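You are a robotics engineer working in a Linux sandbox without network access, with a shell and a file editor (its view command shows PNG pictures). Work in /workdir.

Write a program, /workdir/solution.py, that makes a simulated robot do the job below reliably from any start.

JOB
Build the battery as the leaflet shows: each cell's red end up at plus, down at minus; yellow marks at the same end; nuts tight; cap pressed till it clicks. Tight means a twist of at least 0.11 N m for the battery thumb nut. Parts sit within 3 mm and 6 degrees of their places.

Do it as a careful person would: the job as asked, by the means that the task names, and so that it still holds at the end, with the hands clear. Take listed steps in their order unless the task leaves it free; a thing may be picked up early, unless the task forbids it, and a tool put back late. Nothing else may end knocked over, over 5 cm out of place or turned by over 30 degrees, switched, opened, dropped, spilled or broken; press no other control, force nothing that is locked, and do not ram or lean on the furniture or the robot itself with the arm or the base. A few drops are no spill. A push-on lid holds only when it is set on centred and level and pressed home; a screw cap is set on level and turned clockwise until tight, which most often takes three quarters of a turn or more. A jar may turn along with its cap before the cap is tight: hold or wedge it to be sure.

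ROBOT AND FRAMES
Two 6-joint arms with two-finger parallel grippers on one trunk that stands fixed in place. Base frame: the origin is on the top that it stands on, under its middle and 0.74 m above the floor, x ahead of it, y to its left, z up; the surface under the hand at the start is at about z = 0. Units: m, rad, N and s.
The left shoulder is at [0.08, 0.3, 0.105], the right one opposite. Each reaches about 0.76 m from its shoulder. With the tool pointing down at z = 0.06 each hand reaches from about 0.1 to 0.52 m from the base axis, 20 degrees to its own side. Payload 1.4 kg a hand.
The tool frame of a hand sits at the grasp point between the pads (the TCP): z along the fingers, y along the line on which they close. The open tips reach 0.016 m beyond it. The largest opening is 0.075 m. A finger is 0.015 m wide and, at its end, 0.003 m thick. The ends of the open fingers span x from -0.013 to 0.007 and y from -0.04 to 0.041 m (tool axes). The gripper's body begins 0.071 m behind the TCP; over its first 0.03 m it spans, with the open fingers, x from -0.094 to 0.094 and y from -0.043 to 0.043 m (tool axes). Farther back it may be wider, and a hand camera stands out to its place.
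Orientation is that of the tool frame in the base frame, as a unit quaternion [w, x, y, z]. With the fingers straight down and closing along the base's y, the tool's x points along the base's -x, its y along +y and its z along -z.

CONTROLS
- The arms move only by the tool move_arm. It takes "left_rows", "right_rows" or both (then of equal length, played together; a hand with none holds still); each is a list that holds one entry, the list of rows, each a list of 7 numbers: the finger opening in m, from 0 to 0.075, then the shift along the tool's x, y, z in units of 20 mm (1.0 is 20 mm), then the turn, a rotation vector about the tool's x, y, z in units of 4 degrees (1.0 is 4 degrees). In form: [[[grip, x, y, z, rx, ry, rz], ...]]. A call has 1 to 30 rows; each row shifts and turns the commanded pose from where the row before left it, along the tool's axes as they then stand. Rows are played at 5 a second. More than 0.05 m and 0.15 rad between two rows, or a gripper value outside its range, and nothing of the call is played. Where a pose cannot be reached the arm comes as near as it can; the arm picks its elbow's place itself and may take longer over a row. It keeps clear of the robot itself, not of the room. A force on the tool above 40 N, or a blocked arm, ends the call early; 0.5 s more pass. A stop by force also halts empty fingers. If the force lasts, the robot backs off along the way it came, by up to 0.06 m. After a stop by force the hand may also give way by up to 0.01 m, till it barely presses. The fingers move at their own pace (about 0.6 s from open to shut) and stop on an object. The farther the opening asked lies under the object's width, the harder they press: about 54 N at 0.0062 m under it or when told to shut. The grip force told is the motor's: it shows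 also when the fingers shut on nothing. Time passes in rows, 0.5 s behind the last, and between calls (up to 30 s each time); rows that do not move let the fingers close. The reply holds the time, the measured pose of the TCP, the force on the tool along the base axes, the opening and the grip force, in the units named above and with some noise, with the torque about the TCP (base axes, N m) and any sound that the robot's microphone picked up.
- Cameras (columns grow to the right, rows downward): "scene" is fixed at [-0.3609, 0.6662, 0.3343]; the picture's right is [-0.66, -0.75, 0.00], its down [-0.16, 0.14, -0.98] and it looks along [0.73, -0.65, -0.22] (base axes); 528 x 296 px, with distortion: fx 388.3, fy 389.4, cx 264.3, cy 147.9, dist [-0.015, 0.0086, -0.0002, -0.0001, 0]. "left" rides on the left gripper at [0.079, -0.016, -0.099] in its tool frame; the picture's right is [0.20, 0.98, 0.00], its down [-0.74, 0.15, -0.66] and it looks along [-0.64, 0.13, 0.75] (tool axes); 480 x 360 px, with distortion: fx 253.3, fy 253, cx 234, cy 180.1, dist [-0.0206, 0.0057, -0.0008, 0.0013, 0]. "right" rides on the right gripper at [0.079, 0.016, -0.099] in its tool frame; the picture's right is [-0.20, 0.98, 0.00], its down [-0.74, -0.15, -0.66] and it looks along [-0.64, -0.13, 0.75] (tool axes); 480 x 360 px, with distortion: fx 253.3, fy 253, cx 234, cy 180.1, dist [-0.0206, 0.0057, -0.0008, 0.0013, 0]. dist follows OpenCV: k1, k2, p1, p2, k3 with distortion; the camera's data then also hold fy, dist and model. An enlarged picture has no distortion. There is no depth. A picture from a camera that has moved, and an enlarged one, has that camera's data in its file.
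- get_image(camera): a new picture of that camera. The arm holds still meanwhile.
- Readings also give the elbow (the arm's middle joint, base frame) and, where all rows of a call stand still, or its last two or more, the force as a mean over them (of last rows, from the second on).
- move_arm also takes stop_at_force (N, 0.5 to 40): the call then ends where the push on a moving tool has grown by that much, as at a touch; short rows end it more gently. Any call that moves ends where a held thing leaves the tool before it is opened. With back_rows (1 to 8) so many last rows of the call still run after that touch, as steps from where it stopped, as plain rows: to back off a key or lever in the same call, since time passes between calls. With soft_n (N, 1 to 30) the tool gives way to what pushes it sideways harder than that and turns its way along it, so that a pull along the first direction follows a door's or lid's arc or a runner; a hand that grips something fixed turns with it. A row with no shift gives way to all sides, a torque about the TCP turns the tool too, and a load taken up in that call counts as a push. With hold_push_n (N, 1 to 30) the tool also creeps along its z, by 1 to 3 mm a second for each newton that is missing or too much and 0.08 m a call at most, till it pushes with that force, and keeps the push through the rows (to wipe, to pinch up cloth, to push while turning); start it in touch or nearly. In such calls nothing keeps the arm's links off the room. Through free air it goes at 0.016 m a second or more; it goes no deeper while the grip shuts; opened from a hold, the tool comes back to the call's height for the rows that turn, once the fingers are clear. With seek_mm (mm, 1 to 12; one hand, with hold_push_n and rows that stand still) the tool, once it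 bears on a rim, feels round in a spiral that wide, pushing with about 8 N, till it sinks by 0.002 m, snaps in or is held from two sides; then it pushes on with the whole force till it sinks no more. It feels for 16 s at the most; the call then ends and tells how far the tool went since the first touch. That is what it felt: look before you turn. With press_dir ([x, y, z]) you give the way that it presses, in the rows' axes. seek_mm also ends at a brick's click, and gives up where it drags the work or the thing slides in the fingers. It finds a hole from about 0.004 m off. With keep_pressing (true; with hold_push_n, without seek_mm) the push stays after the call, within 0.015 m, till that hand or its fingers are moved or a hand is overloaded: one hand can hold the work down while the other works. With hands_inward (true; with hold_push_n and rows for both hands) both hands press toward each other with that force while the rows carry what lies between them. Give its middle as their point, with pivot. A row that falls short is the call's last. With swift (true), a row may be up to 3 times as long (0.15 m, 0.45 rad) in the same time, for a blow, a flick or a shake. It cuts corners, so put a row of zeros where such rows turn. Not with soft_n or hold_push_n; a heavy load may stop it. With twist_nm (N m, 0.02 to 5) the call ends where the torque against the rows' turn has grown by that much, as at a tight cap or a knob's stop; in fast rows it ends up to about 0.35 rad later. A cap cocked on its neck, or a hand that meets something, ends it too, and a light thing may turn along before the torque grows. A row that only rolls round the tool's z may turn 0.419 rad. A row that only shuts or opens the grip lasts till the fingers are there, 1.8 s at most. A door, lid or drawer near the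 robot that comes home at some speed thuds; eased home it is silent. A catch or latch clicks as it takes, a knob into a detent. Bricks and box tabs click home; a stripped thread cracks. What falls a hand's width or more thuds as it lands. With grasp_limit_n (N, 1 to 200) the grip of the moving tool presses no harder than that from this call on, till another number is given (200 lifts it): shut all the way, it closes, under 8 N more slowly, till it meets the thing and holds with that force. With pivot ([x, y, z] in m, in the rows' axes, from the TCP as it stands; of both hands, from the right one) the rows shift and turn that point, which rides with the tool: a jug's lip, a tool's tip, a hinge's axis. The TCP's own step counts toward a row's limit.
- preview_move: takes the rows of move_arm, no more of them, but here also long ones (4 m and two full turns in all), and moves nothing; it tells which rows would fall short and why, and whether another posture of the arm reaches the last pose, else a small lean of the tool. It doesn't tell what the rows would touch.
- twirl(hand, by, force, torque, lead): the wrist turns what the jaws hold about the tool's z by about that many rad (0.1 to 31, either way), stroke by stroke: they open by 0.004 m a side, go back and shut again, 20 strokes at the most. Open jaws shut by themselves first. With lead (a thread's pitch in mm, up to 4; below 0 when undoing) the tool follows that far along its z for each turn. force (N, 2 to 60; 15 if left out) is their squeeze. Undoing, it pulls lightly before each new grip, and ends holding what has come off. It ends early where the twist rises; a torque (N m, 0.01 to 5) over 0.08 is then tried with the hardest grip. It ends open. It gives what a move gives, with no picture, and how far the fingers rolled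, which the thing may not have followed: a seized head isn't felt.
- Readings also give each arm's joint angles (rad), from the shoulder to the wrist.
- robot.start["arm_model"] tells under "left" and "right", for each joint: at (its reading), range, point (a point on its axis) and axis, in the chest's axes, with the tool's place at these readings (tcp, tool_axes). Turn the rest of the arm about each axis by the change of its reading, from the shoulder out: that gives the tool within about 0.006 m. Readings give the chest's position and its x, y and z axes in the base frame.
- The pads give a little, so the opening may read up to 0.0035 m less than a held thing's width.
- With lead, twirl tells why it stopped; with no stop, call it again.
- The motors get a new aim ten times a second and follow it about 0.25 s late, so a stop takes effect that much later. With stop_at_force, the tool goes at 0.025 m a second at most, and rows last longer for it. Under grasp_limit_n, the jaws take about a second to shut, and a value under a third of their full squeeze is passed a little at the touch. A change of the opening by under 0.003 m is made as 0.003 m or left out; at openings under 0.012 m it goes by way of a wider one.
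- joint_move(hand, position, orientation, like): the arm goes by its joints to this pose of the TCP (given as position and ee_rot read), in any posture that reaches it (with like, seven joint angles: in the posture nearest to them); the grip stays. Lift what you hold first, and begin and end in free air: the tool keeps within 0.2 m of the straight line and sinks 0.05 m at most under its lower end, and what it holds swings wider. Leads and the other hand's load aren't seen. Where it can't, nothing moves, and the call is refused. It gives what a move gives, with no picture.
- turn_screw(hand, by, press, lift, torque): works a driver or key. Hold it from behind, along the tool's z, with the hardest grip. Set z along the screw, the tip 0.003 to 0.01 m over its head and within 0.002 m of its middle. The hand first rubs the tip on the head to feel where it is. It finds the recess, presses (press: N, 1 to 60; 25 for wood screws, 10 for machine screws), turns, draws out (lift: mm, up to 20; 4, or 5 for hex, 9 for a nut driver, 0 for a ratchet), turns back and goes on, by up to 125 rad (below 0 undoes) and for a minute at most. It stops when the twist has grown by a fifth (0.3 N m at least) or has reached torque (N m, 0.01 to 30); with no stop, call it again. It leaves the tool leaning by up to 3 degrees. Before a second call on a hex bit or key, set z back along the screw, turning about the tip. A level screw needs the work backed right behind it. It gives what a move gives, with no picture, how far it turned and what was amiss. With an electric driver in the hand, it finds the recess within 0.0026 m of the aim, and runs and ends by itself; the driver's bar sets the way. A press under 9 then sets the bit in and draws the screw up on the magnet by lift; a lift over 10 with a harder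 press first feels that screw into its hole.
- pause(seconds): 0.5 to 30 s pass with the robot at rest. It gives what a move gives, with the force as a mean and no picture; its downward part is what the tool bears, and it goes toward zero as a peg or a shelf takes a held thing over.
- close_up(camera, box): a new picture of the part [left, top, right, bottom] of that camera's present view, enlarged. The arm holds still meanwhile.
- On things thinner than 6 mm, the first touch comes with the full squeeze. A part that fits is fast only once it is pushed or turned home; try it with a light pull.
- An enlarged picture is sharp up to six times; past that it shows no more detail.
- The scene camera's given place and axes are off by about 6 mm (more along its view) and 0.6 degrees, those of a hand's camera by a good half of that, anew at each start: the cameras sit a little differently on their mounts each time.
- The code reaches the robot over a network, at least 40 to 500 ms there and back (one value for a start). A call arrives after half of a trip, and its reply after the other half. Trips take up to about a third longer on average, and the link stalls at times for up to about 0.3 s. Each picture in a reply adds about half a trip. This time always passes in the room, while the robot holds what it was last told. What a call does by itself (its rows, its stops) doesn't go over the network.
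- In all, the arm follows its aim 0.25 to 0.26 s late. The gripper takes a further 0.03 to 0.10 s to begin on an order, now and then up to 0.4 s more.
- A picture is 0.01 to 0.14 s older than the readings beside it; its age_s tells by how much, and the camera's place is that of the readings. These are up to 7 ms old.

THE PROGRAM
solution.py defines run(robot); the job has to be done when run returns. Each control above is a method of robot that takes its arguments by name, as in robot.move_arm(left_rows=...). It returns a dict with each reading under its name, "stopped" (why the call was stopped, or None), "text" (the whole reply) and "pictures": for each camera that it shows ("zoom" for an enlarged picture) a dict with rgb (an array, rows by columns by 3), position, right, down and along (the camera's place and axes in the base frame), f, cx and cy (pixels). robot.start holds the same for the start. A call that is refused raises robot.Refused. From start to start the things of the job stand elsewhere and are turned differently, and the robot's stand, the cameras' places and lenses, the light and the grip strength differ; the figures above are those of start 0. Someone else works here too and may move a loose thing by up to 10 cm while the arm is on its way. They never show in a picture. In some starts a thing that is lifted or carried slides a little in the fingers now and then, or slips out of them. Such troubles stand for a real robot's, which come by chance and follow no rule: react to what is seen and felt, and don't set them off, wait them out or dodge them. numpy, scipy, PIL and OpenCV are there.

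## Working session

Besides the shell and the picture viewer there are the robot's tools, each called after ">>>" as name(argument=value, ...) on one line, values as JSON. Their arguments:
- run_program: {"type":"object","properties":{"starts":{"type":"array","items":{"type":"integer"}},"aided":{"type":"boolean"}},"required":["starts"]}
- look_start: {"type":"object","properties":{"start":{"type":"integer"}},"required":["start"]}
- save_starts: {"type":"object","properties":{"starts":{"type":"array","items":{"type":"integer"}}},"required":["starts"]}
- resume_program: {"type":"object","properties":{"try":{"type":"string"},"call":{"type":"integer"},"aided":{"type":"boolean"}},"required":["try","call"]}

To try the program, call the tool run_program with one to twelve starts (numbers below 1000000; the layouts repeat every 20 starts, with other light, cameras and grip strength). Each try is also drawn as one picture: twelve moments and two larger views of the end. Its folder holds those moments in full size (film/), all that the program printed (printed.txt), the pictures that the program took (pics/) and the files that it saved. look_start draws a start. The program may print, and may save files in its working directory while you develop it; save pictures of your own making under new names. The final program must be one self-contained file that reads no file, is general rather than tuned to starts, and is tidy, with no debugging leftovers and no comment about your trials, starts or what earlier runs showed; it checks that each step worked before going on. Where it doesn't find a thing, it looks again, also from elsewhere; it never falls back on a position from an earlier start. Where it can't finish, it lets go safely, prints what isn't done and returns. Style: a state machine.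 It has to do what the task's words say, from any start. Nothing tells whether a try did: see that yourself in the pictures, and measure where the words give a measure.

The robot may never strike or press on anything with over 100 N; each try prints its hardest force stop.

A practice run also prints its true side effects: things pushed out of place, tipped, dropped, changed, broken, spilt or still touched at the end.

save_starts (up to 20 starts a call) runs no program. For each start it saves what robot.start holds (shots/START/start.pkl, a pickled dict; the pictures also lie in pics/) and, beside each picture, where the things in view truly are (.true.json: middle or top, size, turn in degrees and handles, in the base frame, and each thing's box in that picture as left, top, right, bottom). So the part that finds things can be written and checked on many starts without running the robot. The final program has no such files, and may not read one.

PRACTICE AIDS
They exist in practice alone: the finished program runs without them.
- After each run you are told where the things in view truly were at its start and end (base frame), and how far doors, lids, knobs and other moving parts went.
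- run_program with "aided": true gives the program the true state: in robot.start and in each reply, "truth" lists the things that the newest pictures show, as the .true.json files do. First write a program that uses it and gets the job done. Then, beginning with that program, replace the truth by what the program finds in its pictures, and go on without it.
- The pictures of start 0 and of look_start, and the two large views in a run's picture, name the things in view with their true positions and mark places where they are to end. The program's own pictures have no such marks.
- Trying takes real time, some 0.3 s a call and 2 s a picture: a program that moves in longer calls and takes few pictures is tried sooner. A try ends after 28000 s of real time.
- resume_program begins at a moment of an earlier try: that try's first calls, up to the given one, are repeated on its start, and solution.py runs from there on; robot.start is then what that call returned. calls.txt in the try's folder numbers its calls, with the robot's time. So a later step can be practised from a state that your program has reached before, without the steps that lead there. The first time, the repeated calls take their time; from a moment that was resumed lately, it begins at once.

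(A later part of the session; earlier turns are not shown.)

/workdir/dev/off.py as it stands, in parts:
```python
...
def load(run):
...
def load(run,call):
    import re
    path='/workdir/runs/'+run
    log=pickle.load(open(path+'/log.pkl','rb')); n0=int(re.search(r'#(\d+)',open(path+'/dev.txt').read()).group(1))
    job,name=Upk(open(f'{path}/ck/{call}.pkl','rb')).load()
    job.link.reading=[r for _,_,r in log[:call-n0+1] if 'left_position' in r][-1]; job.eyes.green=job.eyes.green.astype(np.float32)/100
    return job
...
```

```bash
cd /workdir && cat src/s5_room.py
```

```text
# ---------------------------------------------------------------------------------------------
# The room: what stands where, and how to move without touching it

HORIZON = 0.08
CLUTTER_TOP = 0.105
JOINT_WEIGHTS = np.array([1.5, 1.5, 1.2, 0.7, 0.7, 0.5])
JOINT_MARGIN = 2.5 * DEG
MAST = np.array([(0, 0, 0.02, 0.044), (0, 0, 0.07, 0.034),
                 *[(0.02 - z / 4, 0, z, 0.024) for z in np.arange(0.11, 0.5, 0.03)]])
DOWN = frame(turn=(0, math.pi, 0))


class Room:
    def __init__(self, arms):
        self.arms = arms
        self.things = []
        self.screens = []
        self.doubt = 0.05

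    def of_kind(self, *kinds):
        return [thing for thing in self.things if thing.kind in kinds]

    def besides(self, *things):
        return [thing for thing in self.things + self.screens if thing not in things]

    def landing(self, eye, ray):
        """Where a ray meets the top of a plate, a tray's floor or the table."""
        for thing in sorted(self.of_kind(COVER, HOLDER, KIT_TRAY, CELL_TRAY), key=lambda thing: -thing.middle[2]):
            level = TRAY_FLOOR if thing.kind in (KIT_TRAY, CELL_TRAY) else thing.middle[2] + thing.kind.middle[2]
            point = on_level(eye, ray, level)
            if np.all(np.abs(apply(inverse(thing.pose), point)[:2]) < thing.kind.high[:2]):
                return point
        return on_level(eye, ray)

    def clearance(self, centres, radii, skip=(), floor=True):
        """Least distance from the table and the things, for each of several sets of spheres."""
        shape = centres.shape[:2]
        points, radii = centres.reshape(-1, 3), np.broadcast_to(radii, shape).ravel()
        bottoms = points[:, 2] - radii
        gaps = np.minimum(bottoms if floor else np.inf + bottoms, HORIZON)
        low = np.flatnonzero(bottoms < CLUTTER_TOP + 0.03)
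        low_points, low_radii = points[low], radii[low]
        for thing in self.besides(*skip):
            if thing in self.screens:
                gaps = np.minimum(gaps, thing.distance(points) - radii - 0.005)
            else:
                reach = length(thing.kind.high - thing.kind.middle) + 0.03
                near = low[((low_points - thing.middle) ** 2).sum(1) < (reach + low_radii) ** 2]
                gaps[near] = np.minimum(gaps[near], thing.distance(points[near]) - radii[near])
        return gaps.reshape(shape).min(1)

    def other(self, arm):
        return self.arms[arm is self.arms[0]]

    def robot_clearance(self, arm, tools, centres, radii, parked=False):
        """Least distance of an arm from the mast, its own foot and axis, and the other arm, as it is or parked."""
        other = self.other(arm)
        tool, its_centres, its_radii = other.spheres(other.home if parked else other.joints)
        fixed = np.vstack([MAST, np.c_[its_centres[0], its_radii],
                           np.c_[apply(tool[0], HAND_BULK[:, :3]), HAND_BULK[:, 3]],
                           *[np.r_[each.foot + (-0.02, 0, 0.045), 0.085] for each in self.arms]])
        hand = apply(tools, HAND_BULK[:, :3])
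        moving = np.concatenate([hand, centres[:, 3:]], axis=1)
        gaps = length(moving[:, :, None] - fixed[:, :3]) - fixed[:, 3] - np.r_[HAND_BULK[:, 3], radii[3:]][:, None]
        own = length(hand[:, :, None] - centres[:, None, :3]) - HAND_BULK[:, 3:] - 0.035
        barred = [2 * length(hand - apply(pose, HAND_BULK[:, :3])).max(1) - 0.07 for pose in arm.barred]
        off_axis = length((centres[:, -1] - arm.foot)[:, :2]) - 0.04
        return np.min([gaps.min((1, 2)), own.min((1, 2)), off_axis, *barred], axis=0)

    def arm_clearance(self, arm, joints, skip=()):
        """Least distances of an arm with its load from the things and from the robot, its lowest point, its place."""
        tools, centres, radii = arm.spheres(joints)
        spheres = hand_spheres(arm.gap)
        if arm.held:
            load = apply(arm.hold, arm.held.kind.hull)
            spheres = np.r_[spheres, np.c_[load, np.zeros(len(load))]]
        hand = apply(tools, spheres[:, :3])
        gaps = np.c_[np.minimum(self.clearance(hand, spheres[:, 3], [arm.held, *skip]),
                                self.clearance(centres[:, 1:], radii[1:], [arm.held])),
                     self.robot_clearance(arm, tools, centres, radii)]
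        return gaps, (hand[..., 2] - spheres[:, 3]).min(1), tools[:, :3, 3]

    def is_roomy(self, gaps):
        return (gaps > (0.015 + self.doubt, 0.02)).all(1)

    def route(self, arm, goal, ceiling):
        """Joint waypoints that keep clear of things and, away from both ends, above the ceiling."""
        ends = np.array([arm.joints, goal])
        end_gaps, end_lows, end_places = self.arm_clearance(arm, ends)

        def is_clear(joints):
            gaps, lows, places = self.arm_clearance(arm, joints)
            away = places[:, None] - end_places
            wanted = np.minimum((end_gaps - 0.002 + 0.25 * length(away)[..., None]).min(1), (0.01 + self.doubt, 0.015))
            height = np.minimum((end_lows - 0.02 + length(away[..., :2])).min(1), ceiling)
            return (gaps >= wanted).all(1) & (lows >= height)

        def line_is_clear(start, end):
            count = 2 + int(np.abs((end - start) * JOINT_WEIGHTS).max() / 0.03)
            return is_clear(np.linspace(start, end, count)).all()

        if line_is_clear(*ends):
            return list(ends)
        shares = np.clip(RANDOM.uniform(-0.5, 1.5, (400, 1)), 0, 1)
        nodes = ends[0] + shares * (ends[1] - ends[0]) + RANDOM.normal(size=(400, 6)) * RANDOM.uniform(0.05, 0.5, (400, 1))
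        nodes = np.clip(nodes, arm.limits[:, 0] + JOINT_MARGIN, arm.limits[:, 1] - JOINT_MARGIN)
        nodes = nodes[(np.abs(nodes[:, 4] - math.pi / 2) < 1.3) & (nodes[:, 2] < 2.6)]
        gaps, lows, _ = self.arm_clearance(arm, nodes)
        nodes = np.r_[ends, nodes[self.is_roomy(gaps) & (lows > ceiling + 0.01)][:90]]
        costs = length((nodes[:, None] - nodes) * JOINT_WEIGHTS) + 0.2
        checked = {}
        for _ in range(400):
            distances, previous = dijkstra(costs, indices=1, return_predecessors=True)
            if np.isinf(distances[0]):
                break
            path = [0]
            while path[-1] != 1:
                path.append(previous[path[-1]])
            for edge in zip(path, path[1:]):
                if edge not in checked:
                    checked[edge] = line_is_clear(*nodes[list(edge)])
                if not checked[edge]:
                    costs[edge] = costs[edge[::-1]] = np.inf
                    break
            else:
                return list(nodes[path])
        return None

    def travel(self, arm, goal):
        """Takes an arm to joint angles, high over the work if there is such a way."""
        path = self.route(arm, goal, CLUTTER_TOP) or self.route(arm, goal, 0.0)
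        if not path:
            raise Setback(f'there is no free way for the {arm.side} arm')
        arm.follow(path)

    def park(self, arm):
        if np.abs(arm.joints - arm.home).max() > 0.05:
            self.travel(arm, arm.home)

    def give_way_to(self, arm):
        self.park(self.other(arm))


# ---------------------------------------------------------------------------------------------
# Looking for things

PARTS = {CELL: 6, HOLDER: 1, COVER: 1, BLOCK: 1, BAR: 2, CAP: 1, NUT: 2}
SURE = {CAP: 0.75, NUT: 0.45}
FLOOR_CELL = 0.004
FLOOR_GRID = np.stack(np.meshgrid(np.arange(-0.3, 1.1, FLOOR_CELL), np.arange(-1, 1, FLOOR_CELL), [0.0],
                                  indexing='ij'), -1)[:, :, 0]


def match_on_floor(inner_map, outer_map, size, turns, open_behind=False):
    """Pose of the rectangle that best fills with the inner map and is bordered by the outer one."""
    half = int((length(np.array(size)) / 2 + 0.03) / FLOOR_CELL)
    offsets = np.stack(np.meshgrid(*[np.arange(-half, half + 1) * FLOOR_CELL] * 2, indexing='ij'), -1)
    best = -np.inf, None
    for turn in turns:
        local = offsets @ spin(turn)[:2, :2]
        over = (np.abs(local) - np.array(size) / 2).max(-1)
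        inner = (over < 0) * np.where(over > -0.025, 1, 0.3)
        outer = (over > 0) & (over < 0.025) & ~(open_behind & (local[..., 0] > size[0] / 4))
        scores = sum(cv2.filter2D(image, -1, (mask / mask.sum()).astype(np.float32), borderType=cv2.BORDER_CONSTANT)
                     for image, mask in ((inner_map, inner), (outer_map, outer))) / 2
        cell = np.unravel_index(scores.argmax(), scores.shape)
        if scores[cell] > best[0]:
            best = scores[cell], frame(FLOOR_GRID[cell], (0, 0, turn))
    return best[1]


class Eyes:
    """Takes pictures with the hand cameras and keeps the room up to date."""

    def __init__(self, link, room):
        self.link, self.room, self.arms = link, room, link.arms
        self.calibration = Calibration(self.arms)
        self.wide_views = []
        self.green = None
        self.mirages = []

    def shoot(self, arm, points=None):
        """A picture of the whole view, or enlarged round some points."""
        focal, centre, size = arm.lens
        width, middle = size[0], size / 2
        if points is not None:
            local = apply(inverse(arm.pose @ arm.camera), points)
            pixels = np.clip(focal * local[:, :2] / np.maximum(local[:, 2:], 0.02) + centre, 0, size)
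            width = np.clip((np.ptp(pixels, axis=0) * size[0] / size).max() + 12, size[0] / 6, size[0])
            middle = (pixels.min(0) + pixels.max(0)) / 2
        box = math.ceil(width / 4) * 4 * size / size[0]
        corner = np.clip(middle - box / 2, 0, size - box).astype(int)
        reply = self.link.call('close_up', camera=arm.side, box=[int(v) for v in (*corner, *(corner + box))])
        view = View(arm, reply['pictures']['zoom'])
        if points is None:
            self.wide_views.append(view)
        return view

    def framed(self, arm, tools, points):
        """Share of the points that lie in the picture and clear of the fingers, for each tool pose."""
        focal, centre, size = arm.lens
        in_tool = apply(inverse(tools), points)
        local = apply(inverse(arm.camera), in_tool)
        pixels = focal * local[..., :2] / np.maximum(local[..., 2:], 1e-3) + centre
        share = cast(arm.camera[:3, 3], in_tool.reshape(-1, 3), [(frame(), hand_hulls(arm.gap))])[0]
        return (np.all((pixels > 8) & (pixels < size - 8), axis=-1) & (share.reshape(len(tools), -1) > 1)).mean(1)

    def unhidden(self, eye, points, skip):
        bodies = [(thing.pose, thing.kind.bulk) for thing in self.room.besides(*skip)]
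        return cast(eye, points, bodies)[0] > 0.97

    def viewpoints(self, arm, points, distances, count=3000):
        """Random postures, high over the work, from which the arm's camera sees the points."""
        focal, centre, size = arm.lens
        tilts = RANDOM.normal(size=(count, 3)) * (0.45, 0.45, 0)
        tools = frame(turn=tilts) @ spin(RANDOM.uniform(0, 2 * math.pi, count)) @ DOWN
        pixels = RANDOM.uniform((0.15, 0.1), (0.85, 0.5), (count, 2)) * size
        rays = unit(np.c_[(pixels - centre) / focal, np.ones(count)]) * RANDOM.uniform(*distances, (count, 1))
        tools[:, :3, 3] = points.mean(0) - (tools[:, :3, :3] @ apply(arm.camera, rays)[..., None])[..., 0]
        tools = tools[tools[:, 2, 3] > CLUTTER_TOP + TIP_Z + self.room.doubt]
        joints, room, _ = arm.solve(tools)
        keep = (room > 2 * JOINT_MARGIN) & (np.abs(joints[:, 4] - math.pi / 2) < 1.1)
        if keep.any():
            gaps, lows, _ = self.room.arm_clearance(arm, joints[keep])
            keep[keep] = (self.room.is_roomy(gaps) & (lows > CLUTTER_TOP + self.room.doubt)
                          & (self.framed(arm, tools[keep], points) > 0.95))
        return joints[keep], apply(tools[keep], arm.camera[:3, 3])

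    def look(self, points, skip=(), arms=None, near=0.3, avoid=(), wider=0.0):
        """An enlarged picture of some points; an arm moves if no camera sees them well.

        Avoid lists places of the camera that the new one should differ from.
        """
        arms = [arm for arm in arms or self.arms if not arm.held]
        middle = points.mean(0)

        def faults(eyes):
            sight = eyes - middle
            repeats = sum(unit(sight) @ unit(eye - middle) > math.cos(20 * DEG) for eye in avoid)
            return 12 * np.maximum(length(sight) - near, 0) + 10 * np.maximum(0.75 - unit(sight)[:, 2], 0) + 4 * repeats

        options = []
        for arm in arms:
            eye = apply(arm.pose, arm.camera[:3, 3])
            if self.framed(arm, arm.pose[None], points)[0] > 0.95:
                options.append((faults(eye[None])[0], arm, None, eye))
        if not any(option[0] < 0.5 and self.unhidden(option[3], points, skip).mean() > 0.85 for option in options):
            for arm in arms:
                joints, eyes = self.viewpoints(arm, points, (0.16, max(near, length(middle - arm.foot))))
                costs = 0.5 + faults(eyes) + length((joints - arm.joints) * JOINT_WEIGHTS)
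                options += [(costs[k], arm, joints[k], eyes[k]) for k in np.argsort(costs)[:25]]
        if not options:
            return None
        _, arm, joints, _ = min(options, key=lambda option: option[0] + 8 * (~self.unhidden(option[3], points, skip)).mean())
        if joints is not None:
            self.room.give_way_to(arm)
            self.room.travel(arm, joints)
        return self.shoot(arm, np.r_[points, around(middle, wider)])

    def floor_map(self, test, height=0.0, favour=1):
        """From above, from -1 to 1: how surely the points at a height show where a test of the picture holds."""
        votes, total = np.zeros((2, *FLOOR_GRID.shape[:2]), np.float32)
        for view in self.wide_views:
            view.settle()
            match, seen = view.look_up(test(view), FLOOR_GRID + height * EZ)
            weight = seen * (0.3 * view.eye[2] / length(view.eye - FLOOR_GRID) ** 2) ** 2
            votes += weight * np.where(match, favour, -1)
            total += weight * np.where(match, favour, 1)
        return votes / (total + 5e-3)

    def map_fixtures(self):
        """Finds the leaflet, with the wall behind it, and the two trays."""
        green = self.green = self.floor_map(View.shows_table)
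        beige = np.minimum(-green, 0.75 + 0.25 * self.floor_map(View.shows_tray))
        low = (self.floor_map(View.shows_table, 0.12) > 0.1) | (FLOOR_GRID[..., 0] < 0.15)
        tall = np.where(low, -1, -self.floor_map(View.shows_table, 0, 3)).astype(np.float32)
        printed = self.floor_map(View.shows_print, 0.06, 2)
        stand = match_on_floor(tall + 0.5 * printed, -0.6 * tall, (LEAFLET_DEPTH, 0.42),
                               np.arange(-60, 61, 2) * DEG, open_behind=True)
        self.room.screens = [Thing(LEAFLET, stand @ frame(-LEAFLET_DEPTH / 2 * EX, -LEAFLET_SLOPE * EY)),
                             Thing(WALL, stand @ frame(LEAFLET_DEPTH / 2 * EX))]
        self.room.things = self.room.besides(*self.room.screens, *self.room.of_kind(KIT_TRAY, CELL_TRAY))
        for screen in self.room.screens:
            beige[screen.distance(FLOOR_GRID) < 0] = -1
        for kind in (KIT_TRAY, CELL_TRAY):
            tray = Thing(kind, match_on_floor(beige, green, 2 * kind.high[:2], np.arange(0, 180, 3) * DEG))
            beige[tray.distance(FLOOR_GRID) < 0.01] = -1
            self.room.things.append(tray)

    def recognise(self, view, kind, skip=()):
        """Things of a kind in a picture, leaving out the known ones and the leaflet's drawings."""
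        known = self.room.besides(*skip)
        found = detect(view, kind, known, self.room.landing, self.room.doubt)
        solid = [thing for thing in known if thing.kind is not (CELL_TRAY if kind is CELL else KIT_TRAY)]
        return [thing for thing in found if not any(thing.overlaps(other) for other in solid)]

    def calibrate(self, arm, cradle, count):
        """Shows the cradle to an arm's camera from postures that differ as much as they can."""
        self.room.give_way_to(arm)
        visited, used = [arm.joints], 0
        for _ in range(2 * count):
            outline = apply(cradle.pose, CRADLE.corners)
            joints, eyes = self.viewpoints(arm, outline, (0.2, max(0.35, length(cradle.middle - arm.foot))))
            if not len(joints):
                break
            novelty = length(joints[:, None] - np.array(visited)).min(1) - 0.25 * length(joints - arm.joints)
            best = next((k for k in np.argsort(-novelty) if unit(eyes[k] - cradle.middle)[2] > 0.45
                         and self.unhidden(eyes[k], outline, [cradle]).mean() > 0.8), 0)
            visited.append(joints[best])
            self.room.travel(arm, joints[best])
            view = self.shoot(arm, around(cradle.middle, 0.075 + 0.03 / (1 + used)))
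            used += self.learn(view, cradle)
            self.shoot(arm)
            if used == count:
                return
        if used < count / 2:
            raise Setback(f'the {arm.side} camera has seen too little of the cradle')

    def learn(self, view, cradle):
        for sighted in detect(view, CRADLE, [], on_level, 0.05)[:1]:
            fit = Fit([sighted], [view], [], frame(sighted.middle), spread(15, 5), (1.5, 1, 0.6))
            if fit.support > 0.6 and self.calibration.update(view, fit):
                cradle.pose = self.calibration.cradle_pose(self.calibration.state)
                return True
        return False

    def search_spots(self, focus):
        """Places on the table within reach, those nearest to the points of the focus first."""
        spots = FLOOR_GRID[::10, ::10].reshape(-1, 3) + 0.012 * EZ
        reach = np.min([length(spots - arm.foot) for arm in self.arms], axis=0)
        spots = spots[(reach > 0.08) & (reach < 0.7) & (spots[:, 0] > -0.1) & (length(spots) > 0.07)]
        for thing in self.room.besides(*self.room.of_kind(KIT_TRAY, CELL_TRAY)):
            spots = spots[thing.distance(spots) > 0]
        return spots[np.argsort(length(spots[:, None] - np.array(focus)).min(1))]

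    def sweep(self, focus, size=0.035):
        """Pictures that cover the table bit by bit, starting at the focus, for things up to a size."""
        spots = self.search_spots(focus)
        while len(spots):
            view = self.look(around(spots[0], size), near=0.36, wider=3 * size)
            covered = np.arange(len(spots)) == 0
            if view:
                yield view
                seen = self.unhidden(view.eye, spots, []) & (length(spots - view.eye) < 0.5)
                for offset in around(np.zeros(3), 0.63 * size):
                    seen &= view.look_up(view.free, spots + offset)[1]
                covered |= seen
            spots = spots[~covered]

    def refit_trays(self):
        for tray in self.room.of_kind(KIT_TRAY, CELL_TRAY):
            outline = apply(tray.pose, tray.kind.bulk[0].rim)
            views = sorted(self.wide_views, key=lambda view: -view.look_up(view.free, outline)[1].mean()
                           / length(view.eye - tray.middle))[:5]
            fit = Fit([tray], views, self.room.besides(tray), tray.pose, spread((15, 15, 0.2), (0.1, 0.1, 6)),
                      (12, 8, 5, 3, 2))
            if fit.support > 0.4:
                fit.accept()

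    def lacking(self):
        return [kind for kind, count in PARTS.items() if len(self.room.of_kind(kind)) < count]

    def note_parts(self, view):
        """Adds the missing parts that a picture shows, once an enlarged one bears them out."""
        for kind in self.lacking():
            for sighted in self.recognise(view, kind):
                if kind not in self.lacking() or sum(sighted.overlaps(other) for other in self.mirages) > 1:
                    continue
                close = self.shoot(view.arm, around(sighted.middle, kind.radius + 0.01))
                found = self.recognise(close, kind)
                if found and found[0].merit > SURE.get(kind, 0.55):
                    self.room.things.append(found[0])

    def search(self, focus, kinds, pictures=70):
        """Looks over the table, from the focus outward, till no part of the kinds is missing."""
        for number, view in enumerate(self.sweep(focus)):
            self.note_parts(view)
            if number == pictures or not set(kinds) & set(self.lacking()):
                return

    def refit(self, view, things, pivot, tight, loose):
        """Corrects the pose of a rigid group, with more leeway if that suits far better; gives the fit's support."""
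        others = self.room.besides(*things)
        fit = Fit(things, [view], others, pivot, tight, (3, 2, 1.2, 0.8, 0.6))
        if fit.support < 0.75:
            wide = Fit(things, [view], others, pivot, loose, (8, 5, 3, 2, 1, 0.6))
            if wide.support > max(fit.support + 0.12, 0.65):
                fit = wide
        if fit.support < 0.4 or fit.count < 20:
            return 0.0
        fit.accept()
        return fit.support

    def forget(self, thing):
        self.room.things.remove(thing)
        self.mirages.append(thing)

    def track(self, arm, thing):
        """Brings a loose thing's pose up to date from where the camera is; forgets it if it has gone."""
        view = self.shoot(arm, around(thing.middle, thing.kind.radius + 0.01))
        float_height = apply(thing.pose, thing.kind.hull)[:, 2].min() - self.room.landing(thing.middle, -EZ)[2]
        if abs(float_height) < 3 * MM:
            thing.pose = shifted(thing.pose, -float_height * EZ)
        support = self.refit(view, [thing], frame(thing.middle), spread((2.5, 2.5, 0.35), (0.7, 0.7, 4)),
                             spread((6, 6, 2), 10))
        if support > 0.7 or support > 0.5 and view.colour_score(thing.kind, thing.pose[None])[0] > 0.45:
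            return
        self.forget(thing)
        self.note_parts(self.shoot(arm))
        raise Setback(f'the {thing.kind.name} is no longer where it was')

    def measure_hold(self, arm):
        """Measures how a thing sits between the fingers: as it was gripped, unless it has plainly slid."""
        thing = arm.held
        view = self.shoot(arm, around(thing.middle, thing.kind.radius + 0.005))
        others, pads = self.room.besides(thing), view.tool @ frame((TIP_Z - 6 * MM) * EZ)
        loose = spread((3, 1.5, 4), (1.5, 12, 1.5))
        thing.pose = view.tool @ arm.first_hold
        fit = Fit([thing], [view], others, pads, spread((0.6, 1.5, 0.45), 0.8), (3, 2, 1.2, 0.8, 0.6))
        has_slid = length(fit.step[[0, 2]]) > 2 * MM
        if has_slid or fit.support < 0.75:
            slides = RANDOM.normal(size=(1500, 2, 3)) * spread((5, 0, 6), (0, 20, 0)).reshape(2, 3)
            poses = pads @ frame(slides[:, 0], slides[:, 1]) @ inverse(pads) @ thing.pose
            likely = poses[view.colour_score(thing.kind, poses, 1 * MM).argmax()]
            wide = max((Fit([Thing(thing.kind, pose)], [view], others, pads, loose, (6, 4, 3, 2, 1, 0.6))
                        for pose in (thing.pose, fit.pose, likely)), key=lambda fit: fit.support)
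            if wide.support > max(fit.support + (-0.05 if has_slid else 0.12), 0.55):
                fit, arm.first_hold = wide, inverse(view.tool) @ wide.pose
        if fit.support > 0.3:
            arm.hold = inverse(view.tool) @ fit.pose
        arm.note_reading()
        return fit

    def gauge_hold(self, arm, drop):
        """Moves a held thing along the line of sight to where a touch has shown it to be, lower by a drop."""
        sight = arm.held.middle - apply(arm.pose, arm.camera[:3, 3])
        arm.hold = arm.first_hold = inverse(arm.pose) @ shifted(arm.held.pose, -sight * drop / sight[2])
        arm.note_reading()

    def track_build(self, view, build):
        """Brings the pose of the cradle, with all that is on it, up to date; gives whether it was made out."""
        cradle = build[0]
        level = frame(cradle.pose[:3, 3] * (1, 1, 0), heading(cradle.pose) * EZ) @ inverse(cradle.pose)
        for thing in build:
            thing.pose = level @ thing.pose
        height, tilt = (0.15, 0.1) if view.arm.held and view.arm.held.kind in (HOLDER, COVER) else (0.8, 0.4)
        return self.refit(view, build, frame(cradle.middle), spread((2, 2, height), (tilt, tilt, 2)),
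                          spread((8, 8, height), (tilt, tilt, 8))) > 0.5

    def follow_build(self, arm, build, axis, angle):
        """Like track_build, where the build may have gone along with a turn of the hand by up to an angle."""
        others = self.room.besides(*build)
        view = self.shoot(arm, apply(build[0].pose, CRADLE.corners))

        def support(motion):
            moved = [Thing(thing.kind, motion @ thing.pose) for thing in build]
            return Fit(moved, [view], others, frame(moved[0].middle), spread((4, 4, 1), (0.4, 0.4, 4)),
                       (4, 2, 1)).support

        motion = max(turned_about(axis, np.arange(0, angle + 3 * DEG, 7 * DEG)), key=support)
        for thing in build:
            thing.pose = motion @ thing.pose
        return self.track_build(view, build)

    def find_build(self, build):
        """Searches for the cradle, with all that is on it, round where it was."""
        cradle = build[0]
        places = [(thing.kind, inverse(cradle.pose) @ thing.pose) for thing in build]
        whole = Kind('battery', [solid.placed(pose) for kind, pose in places for solid in kind.solids], [], by_top=True)
        whole.anchors = [(colour, apply(pose, spot), area) for kind, pose in places
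                         for colour, spot, area in kind.anchors if kind is not NUT and pose[2, 2] > 0]
        for _, view in zip(range(12), self.sweep([cradle.middle], 0.09)):
            for found in detect(view, whole, self.room.besides(*build), on_level, self.room.doubt):
                motion = found.pose @ inverse(cradle.pose)
                for thing in build:
                    thing.pose = motion @ thing.pose
                return
        raise Setback('the cradle was not found again')
```

```bash
cd /workdir && ls runs/047_start1 runs/047_start1/film | head -40; cat dev/lg.sh; cat dev/hooks.py | head -120
```

```text
runs/047_start1:
calls.txt
ck
dev.txt
film
film.png
log.pkl
pics
printed.txt
solution.py
views.pkl

runs/047_start1/film:
00_0s.png
01_55s.png
02_120s.png
03_250s.png
04_382s.png
05_581s.png
06_794s.png
07_978s.png
08_1208s.png
09_1656s.png
10_2038s.png
11_2507s.png
#!/bin/bash
# lg.sh RUN [chars] : compact log
grep -v "refit cradle 0\.[5-9]\|refit cradle 1\|stock" /workdir/runs/$1/dev.txt | cut -c1-150 | tr '\n' '|' | sed 's/choose_part[^|]*|//g; s/  */ /g; s/ t[0-9]* r[0-9]* //g' | tail -c ${2:-2500}; echo


# ---- dev only
import pickle, time, os, sys, traceback, functools
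np.set_printoptions(precision=4,suppress=True,linewidth=200)
LOGF=open('dev.txt','w'); T0=time.time(); REC=[None]
def say(*a): print(*a,file=LOGF,flush=True)
def r1(v,s=MM,d=1): return np.round(np.asarray(v)/s,d).tolist()
class Rec:
    def __init__(s,robot,n0=0): s.r=robot; s.log=[('start',{},robot.start)]; s.start=robot.start; s.Refused=robot.Refused; s.truth=None; s.n=n0; s.views=[]; REC[0]=s
    def __getattr__(s,n):
        if n.startswith('__'): raise AttributeError(n)
        def f(**k):
            s.n+=1
            try: r=getattr(s.r,n)(**k)
            except s.Refused as e:
                s.log.append((n,k,{'refused':str(e)})); say('  REFUSED',s.n,e); raise
            s.log.append((n,k,r)); s.truth=r.get('truth',s.truth)
            opts={a:b for a,b in k.items() if not a.endswith('_rows') and a not in('camera','box')}
            extra={a:b for a,b in r.items() if b and not a.startswith(('left','right','chest')) and a not in('t','pictures','truth','text')}
            if 'torque grew' in str(extra): extra={}
            if extra or (opts and list(opts) not in (['stop_at_force'],['twist_nm'])): say('   #%d'%s.n,n,opts,str(extra)[:330])
            return r
        return f
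    def save(s): pickle.dump(s.log,open('log.pkl','wb'))
KINDS={k.name:k for k in globals().copy().values() if isinstance(k,Kind)}
class Pk(pickle.Pickler):
    def persistent_id(s,o):
        if isinstance(o,Kind): return ('kind',o.name)
        if isinstance(o,Rec): return ('rec',)
        if isinstance(o,Step): return ('step',STEPS.index(o))
        if isinstance(o,View): return ('none',)
        if isinstance(o,type) and globals().get(o.__name__) is o: return ('class',o.__name__)
class Upk(pickle.Unpickler):
    def persistent_load(s,p): return KINDS[p[1]] if p[0]=='kind' else STEPS[p[1]] if p[0]=='step' else REC[0] if p[0]=='rec' else globals()[p[1]] if p[0]=='class' else None
def dump(o,f):
    with open(f,'wb') as h: Pk(h,protocol=4).dump(o)
def wrap(cls,name,before=None,after=None):
    f=getattr(cls,name)
    @functools.wraps(f)
    def g(*a,**k):
        if before: before(*a,**k)
        r=f(*a,**k)
        if after: after(r,*a,**k)
        return r
    setattr(cls,name,g)
def print(*a,**k):
    import builtins
    if 'file' not in k: say('  !!',*a)
    if 'file' in k or not str(a[0]).startswith('Setback') or LOUD: builtins.print(*a,**k)
    else:
        SB.append(a[0])
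        if len(SB)>=STOP[0] and len(set(SB[-STOP[0]:]))==1: builtins.print('ABORT',a[0]); raise Abort
class Abort(BaseException): pass
LOUD=0; SB=[]; STOP=[5]
def _state(name):
    def before(job):
        rec=REC[0]
        say('%s #%d t%.0f r%.0f'%(name,rec.n,job.link.reading['t'],time.time()-T0),job.step.name if 0<len(job.build)<=len(STEPS) and name in('choose_part',) else '')
        if name not in('survey',):
            os.makedirs('ck',exist_ok=True); rd=job.link.reading; job.link.reading=None; gr=job.eyes.green; job.eyes.green=(gr*100).astype(np.int8); tr=job.__dict__.pop('state',None)
            dump((job,name),'ck/%d.pkl'%rec.n); job.link.reading=rd; job.eyes.green=gr
            if tr: job.state=tr
    wrap(Job,name,before)
FITS=[]
wrap(Fit,'__init__',after=lambda r,f,*a,**k: FITS.append(f) or (len(FITS)>20 and FITS.pop(0)))
def _refit(r,eyes,view,things,pivot,*sp):
    f=FITS[-1]; say('   #%d refit %s %.2f n%d'%(REC[0].n,things[0].kind.name.split()[-1],r,f.count),r1(f.step[:3]),r1(f.step[3:6],DEG),'wide' if len(FITS)>1 and FITS[-2].things is things else '')
    REC[0].views.append((REC[0].n,things[0].kind.name,view.tool.copy(),view.pose.copy(),view.arm.gap,[(t.kind.name,t.pose.copy(),t in things) for t in eyes.room.things]))
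wrap(Eyes,'refit',after=_refit)
wrap(Planner,'plan',after=lambda w,p,t,g,**k: say('   plan',t.kind.name,' '.join('%s%.0f(%.0f,%.0f)'%(x.arm.side[0],180-lean(x.tool)/DEG,*x.place.pose[:2,3]*100) for x in w)))
wrap(Eyes,'search',after=lambda r,e,*a,**k: say('   stock',' '.join('%s(%.0f,%.0f,%.0f)%.2f'%(t.kind.name.split()[-1],*t.middle/MM,getattr(t,"merit",0)) for t in e.room.things),'lacking',[k.name for k in e.lacking()]))
RESUME=None
def run(robot):
    for n in [n for n,f in vars(Job).items() if n in STATES]: _state(n)
    rec=Rec(robot,RESUME[1] if RESUME else 0)
    try:
        if RESUME:
            import io,base64,zlib
            job,name=Upk(io.BytesIO(zlib.decompress(base64.b64decode(RESUME[2])))).load(); job.link.reading=robot.start; job.eyes.wide_views=[]; job.eyes.green=job.eyes.green.astype(np.float32)/100
            job.run(getattr(job,RESUME[0] or name))
        else: job=Job(rec); job.run()
    except Abort: pass
    except Exception: say(traceback.format_exc()); print('CRASH')
    finally: __import__('builtins').print(len(SB),'setbacks'); rec.save(); pickle.dump(rec.views,open('views.pkl','wb')); say('end #%d r%.0f'%(rec.n,time.time()-T0))
STATES='survey place_cradle calibrate take_stock choose_part take carry insert recover tighten press check finish give_up release start_thread run_down gauge'.split()
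def _sink(r,arm,*a,**k): say('   sink left',r1(r),'F',arm.link.reading[arm.side+'_contact_force'][2])
wrap(Arm,'sink',after=_sink)
def _fr0(arm,*a):
    SP[:]=[arm,arm.pose,[]]
def _fr1(r,arm,*a):
    say('   spiral',r,len(SP[2])-1,SP[2][:-1] if SPV else SP[2][-2]); SP[0]=None
SP=[None]*3; SPV=0
wrap(Arm,'feel_round',_fr0,_fr1)
wrap(Arm,'move',after=lambda r,arm,*a: SP[0] is arm and SP[2].append(r1(arm.pose[:3,3]-SP[1][:3,3])+[arm.link.reading[arm.side+'_contact_force'][2]]))
wrap(Eyes,'gauge_hold',before=lambda e,arm,d: say('   gauge',r1(d),'F',arm.link.reading[arm.side+'_contact_force'][2]))
def _stroke(r,h,arm,axis,stroke,*a):
    if stroke is not WIND_BACK: say('   ','creep' if stroke is CREEP else 'run',round(r[0],2),'STOP' if r[1] else '')
wrap(Hands,'turn',after=_stroke)
def _hold(f,eyes,arm):
    say('   #%d hold %s %.2f n%d'%(REC[0].n,arm.held.kind.name.split()[-1],f.support,f.count),r1(f.step[:3]),r1(f.step[3:6],DEG),'' if f.things[0] is arm.held else 'slid')
    view=VIEW[0]; REC[0].views.append((REC[0].n,arm.held.kind.name,view.tool.copy(),view.pose.copy(),arm.gap,[(t.kind.name,t.pose.copy(),t is arm.held) for t in eyes.room.things]))
wrap(Eyes,'measure_hold',after=_hold)
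VIEW=[None]
wrap(Eyes,'shoot',after=lambda v,*a,**k: VIEW.__setitem__(0,v))
```

```bash
cd /workdir && for s in 1 10 16; do python3 tmp/n1.py 047_start$s | tail -6 | cut -c1-200; done
```

```text
nut 1 876:103/0 883:100/235 915:100/470 935:99/696 953:99/921 968:98/1146 988:98/1369 1006:97/1594 1024:97/1822 1044:96/2041 1109:97/2041t1 1114:96/2041 1132:97/2041 1138:96/2041 1155:96/2040 1206:96/
nut 2 1097:106/0 1107:100/230 1109:101/231t1 1114:100/230 1132:100/464 1138:100/465 1155:99/698 1171:99/937 1189:98/1169 1206:98/1395 1223:97/1620 1239:97/1845 1261:97/2066 1273:97/2065 1293:97/2075 1
nut 1 910:105/0 920:100/240 922:101/240 927:100/240 948:100/303 962:100/375 975:100/463 988:99/535 1003:99/645 1017:99/735 1030:99/825 1043:99/915 1057:99/1004 1071:98/1094 1087:98/1183 1100:98/1273 1
nut 2 1317:105/0t1 1325:100/216t1 1327:101/216t2 1332:100/215t1 1355:100/440t1 1374:99/665t1 1390:99/889t1 1408:98/1114t1 1426:98/1340t1 1443:98/1564t1 1459:97/1790t1 1481:97/2012 1490:97/2014 1492:97
nut 1 899:105/0 917:100/245 947:100/471 963:99/696 979:99/922 995:98/1149 1012:98/1384 1030:97/1627 1047:97/1858 1063:97/2020 1195:97/2021 1213:97/2020 1230:97/2021 1307:96/2038 1309:96/2054 1311:96/2
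nut 2 1139:105/0 1148:100/240 1179:100/467 1195:99/693 1213:99/918 1230:98/1143 1245:98/1368 1262:98/1594 1280:97/1820 1299:97/1988 1311:97/1989 1315:97/1988 1335:97/2000 1337:97/2016 1339:97/2031 134
```

```bash
cd /workdir && for s in 1 10 16; do python3 tmp/n1.py 047_start$s | awk '{printf "%s %s ", $1,$2; for(i=NF-6;i<=NF;i++) printf "%s ", $i; print ""}'; done; dev/lg.sh 047_start1 1800
```

```text
nut 1 1371:96/2193 1373:96/2196 1375:96/2210 1377:96/2227 1379:96/2243 1390:96/2244 1398:96/2243 
nut 2 1406:96/2291 1444:96/2301 1446:96/2314 1448:96/2325 1458:96/2326 1487:96/2335 1497:96/2336 
nut 1 1610:96/2481t1 1612:96/2497t1 1614:96/2502t1 1623:96/2501t1 1653:96/2502t1 1662:96/2501t1 1732:96/2500t1 
nut 2 1629:97/2060 1631:97/2073t1 1633:97/2083 1635:97/2096 1637:96/2110 1646:97/2113t1 1662:97/2114t1 
nut 1 1419:96/2221 1421:96/2236 1423:96/2251 1487:96/2252 1489:96/2251 1514:96/2252 1516:96/2251 
nut 2 1508:96/2285 1510:96/2287 1512:96/2301 1514:96/2316 1516:96/2330 1526:96/2331 1533:96/2332 
0, -0.0, 0.0] | gauge -0.2 F 2.3|insert #1091| sink left 0.3 F 2.6|start_thread #1103| run 4.06 |release #1110|check #1113| #1115 refit nut 0.97 n61 [0.0, -0.2, 0.0] [0.4, 0.1, -0.0] |run_down #1115| run 4.12 STOP| run 4.05 | run 4.06 | run 4.05 | run 4.04 | run 4.05 | run 4.04 | run 3.97 |tighten #1256| creep 1.39 |tighten #1280| creep 1.39 |tighten #1306| creep 1.37 |tighten #1332| creep 1.38 |tighten #1357| creep 1.39 |tighten #1384| creep 1.36 |tighten #1411| creep -0.0 STOP|tighten #1428| creep 1.09 STOP|tighten #1453| creep 0.1 STOP|tighten #1470| creep 0.53 STOP|take #1493| plan dust cap r16(39,-21) r15(14,6) l0(14,6) l1(27,10)| #1497 refit cap 1.00 n55 [0.3, -0.6, 0.1] [-0.4, -0.4, -0.7] | #1506 hold cap 0.87 n23 [-0.5, -0.2, -0.3] [0.4, -0.7, 0.2] |carry #1506| plan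 dust cap r14(14,6) l0(14,6) l1(27,10)| #1509 hold cap 0.96 n23 [-0.6, -0.3, -0.2] [0.4, -0.8, 0.2] | sink left -0.7 F 3.2|take #1524| plan dust cap l0(14,6) l1(27,10)| #1528 refit cap 1.00 n55 [-0.1, -3.5, -0.1] [0.3, 0.6, -0.1] | #1536 hold cap 0.91 n23 [-1.0, 0.4, -0.5] [0.8, -0.4, -0.1] |carry #1536| plan dust cap l1(27,10)| #1539 hold cap 0.91 n23 [-1.0, 0.4, -0.5] [0.7, -0.4, -0.0] |gauge #1541| sink left -1.3 F 4.8| #1547 hold cap 0.91 n23 [-1.0, 0.4, -0.6] [0.6, -0.3, -0.0] | gauge -1.0 F 4.8|insert #1550| spiral True 1 [-0.9, 0.4, -2.6, 0.9]| sink left 0.1 F 4.5|press #1565| #1566 move_arm {} {'heard': 'snap'}|release #1567|check #1570| #1572 refit cap 1.00 n55 [-0.0, -0.2, 0.2] [0.6, 1.3, -0.7] |finish #1572| #1574 refit cover 0.99 n107 [0.2, 0.1, 0.3] [0.7, 0.6, -0.2] | #1576 refit nut 1.00 n61 [0.1, 0.3, -0.3] [0.2, 0.2, 0.0] | #1578 refit nut 0.82 n61 [0.1, 0.2, -0.1] [0.5, 0.8, 0.0] | #1580 refit cap 1.00 n55 [-0.0, -0.2, 0.2] [0.6, 1.3, -0.7] | !! The battery is built.|end #1581 r1622|
```

View /workdir/runs/047_start1/film.png

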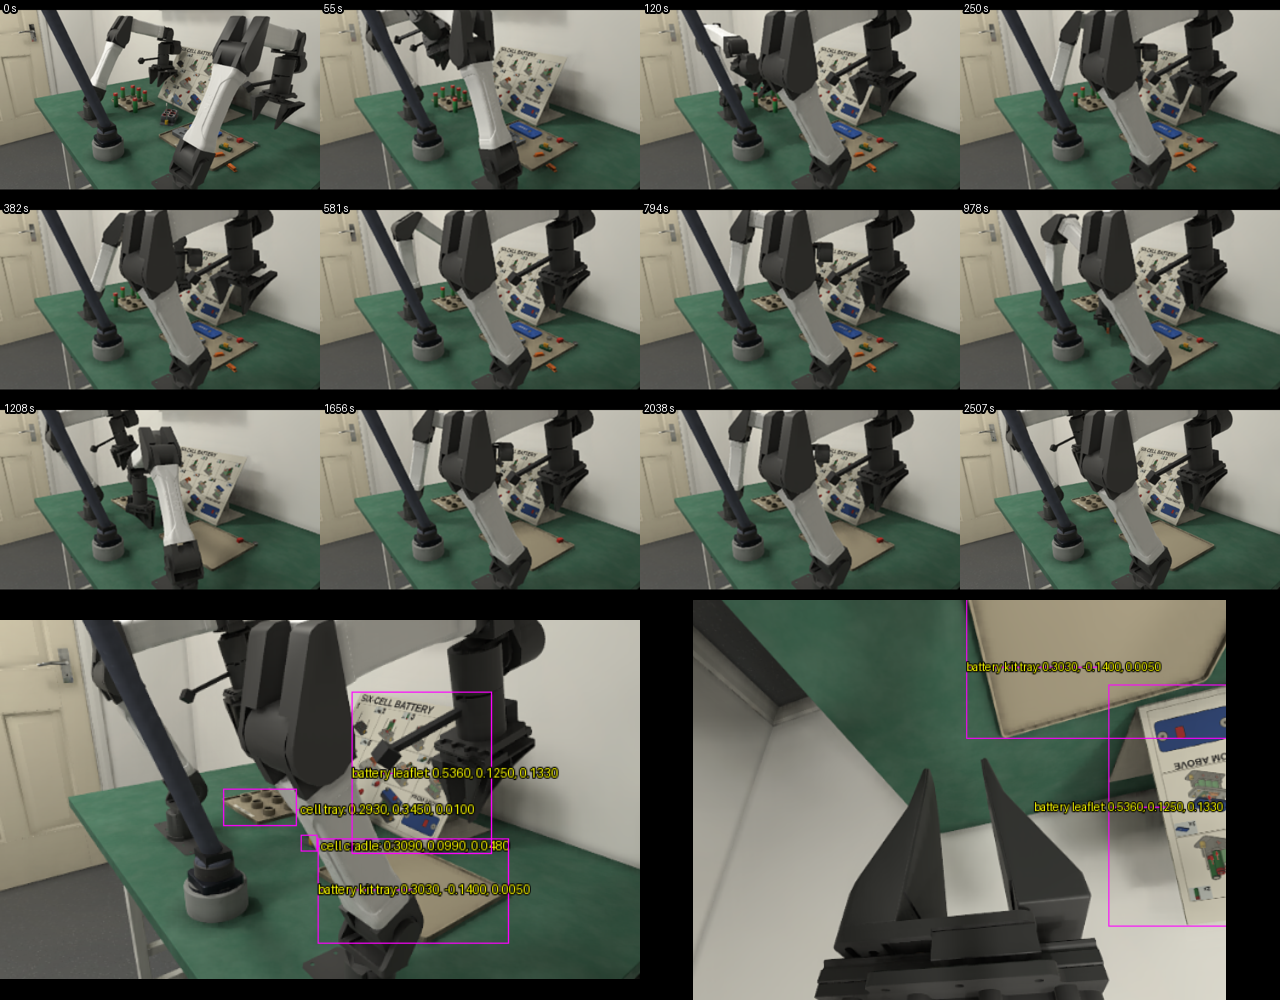

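```bash
cd /workdir && cat dev/vw.py | head -30; ls runs/047_start1/pics | tail -8; ls tmp/*.png | head -30
```

```text
"""vw.py RUN call... : pictures with the fitted edges"""
import sys; sys.path.insert(0,'/workdir/dev')
from off import *
import re
run=sys.argv[1]; path='/workdir/runs/'+run
log=pickle.load(open(path+'/log.pkl','rb')); n0=int(re.search(r'#(\d+)',open(path+'/dev.txt').read()).group(1)); V=pickle.load(open(path+'/views.pkl','rb'))
ims=[]
for c in map(int,sys.argv[2:]):
    n,k,r=log[c-n0]; p=r['pictures']['zoom']; im=np.ascontiguousarray(p['rgb'][...,::-1])
    vs=[v for v in V if v[0]==c]
    if vs:
        v=View.__new__(View); v.tool,v.pose=vs[-1][2:4]; v.eye=v.pose[:3,3]; v.hand=hand_hulls(vs[-1][4]); v.focal,v.centre=p['f'],np.array([p['cx'],p['cy']]); v.size=np.array([480,360])
        for w in vs:
            ts=[Thing(KINDS[a],b) for a,b,m in w[5] if m]; os_=[Thing(KINDS[a],b) for a,b,m in w[5] if not m]
            for u in v.project(v.edges(ts,os_)[0])[0]: cv2.circle(im,tuple(np.round(u).astype(int)),0 if len(ts)>1 else 1,(0,255,255) if w[1]=='cradle' else (255,0,255),-1)
    cv2.putText(im,str(c),(3,14),0,.5,(255,255,255),1); ims.append(im)
tile(ims,min(3,len(ims)) if len(ims)!=4 else 2)
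950_zoom.json
950_zoom.png
956_zoom.json
956_zoom.png
974_zoom.json
974_zoom.png
995_zoom.json
995_zoom.png
tmp/a.png
tmp/a1.png
tmp/b.png
tmp/left0.png
tmp/left1.png
tmp/right0.png
tmp/right1.png
tmp/scene0.png
tmp/scene1.png
```

```bash
cd /workdir && grep -n "^check\|^finish" runs/047_start1/dev.txt | tr '\n' ' ' | cut -c1-900; python3 - <<'E'
import pickle,cv2,numpy as np,re
log=pickle.load(open('runs/047_start1/log.pkl','rb'))
cs=[int(m) for m in re.findall(r'^check #(\d+)',open('runs/047_start1/dev.txt').read(),re.M)]
ims=[]
for c in [cs[5],cs[6],cs[9],cs[10]]+[1572]:
    ims.append(log[c+1][2]['pictures']['zoom']['rgb'][...,::-1])
ims.append(cv2.resize(cv2.imread('runs/047_start1/film.png')[690:850,350:500],(480,360)))
cv2.imwrite('tmp/a.png',np.vstack([np.hstack(ims[:3]),np.hstack(ims[3:])]))
E
```

```text
20:check #149 t249 r123  54:check #244 t386 r184  86:check #336 t521 r241  103:check #372 t566 r262  137:check #472 t713 r334  154:check #512 t764 r357  170:check #561 t823 r388  199:check #632 t918 r438  228:check #701 t1013 r482  249:check #739 t1062 r506  274:check #811 t1168 r557  307:check #889 t1287 r628  358:check #1113 t1667 r911  487:check #1570 t2498 r1615  491:finish #1572 t2498 r1616  Traceback (most recent call last):
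  File "<stdin>", line 8, in <module>
    return _nx.concatenate(arrs, 1, dtype=dtype, casting=casting)
           ~~~~~~~~~~~~~~~^^^^^^^^^^^^^^^^^^^^^^^^^^^^^^^^^^^^^^^
ValueError: all the input array dimensions except for the concatenation axis must match exactly, but along dimension 0, the array at index 0 has size 358 and the array at index 2 has size 360
```

View /workdir/tmp/a.png

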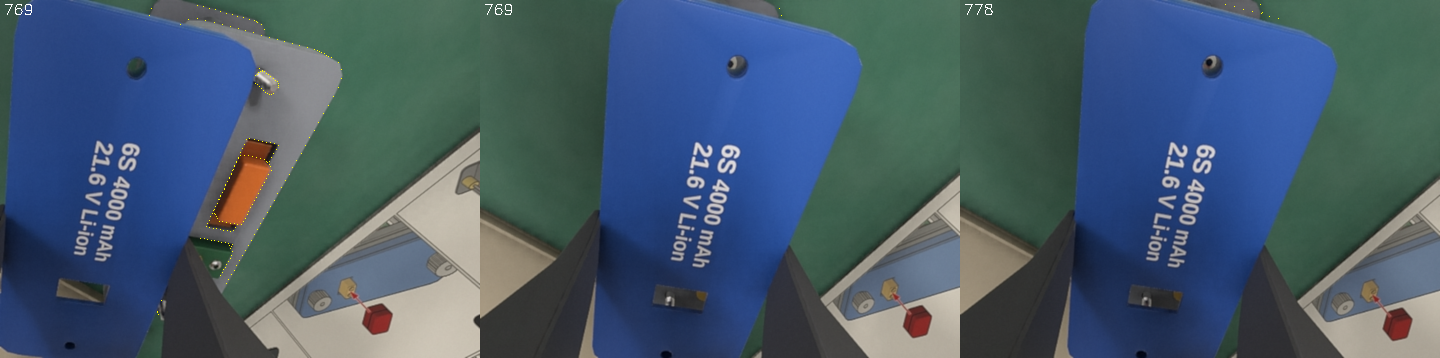

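```bash
cd /workdir && python3 - <<'E'
import pickle,cv2,numpy as np,re
log=pickle.load(open('runs/047_start1/log.pkl','rb'))
cs=[int(m) for m in re.findall(r'^check #(\d+)',open('runs/047_start1/dev.txt').read(),re.M)]
ims=[]
for c in [cs[5],cs[6],cs[9],cs[10]]+[1572]:
    ims.append(log[c+1][2]['pictures']['zoom']['rgb'][...,::-1])
ims.append(log[1572][2]['pictures']['zoom']['rgb'][...,::-1])
ims=[cv2.resize(i,(480,360)) for i in ims]
cv2.imwrite('tmp/a.png',np.vstack([np.hstack(ims[:3]),np.hstack(ims[3:])]))
E
```

```text
(no output)
```

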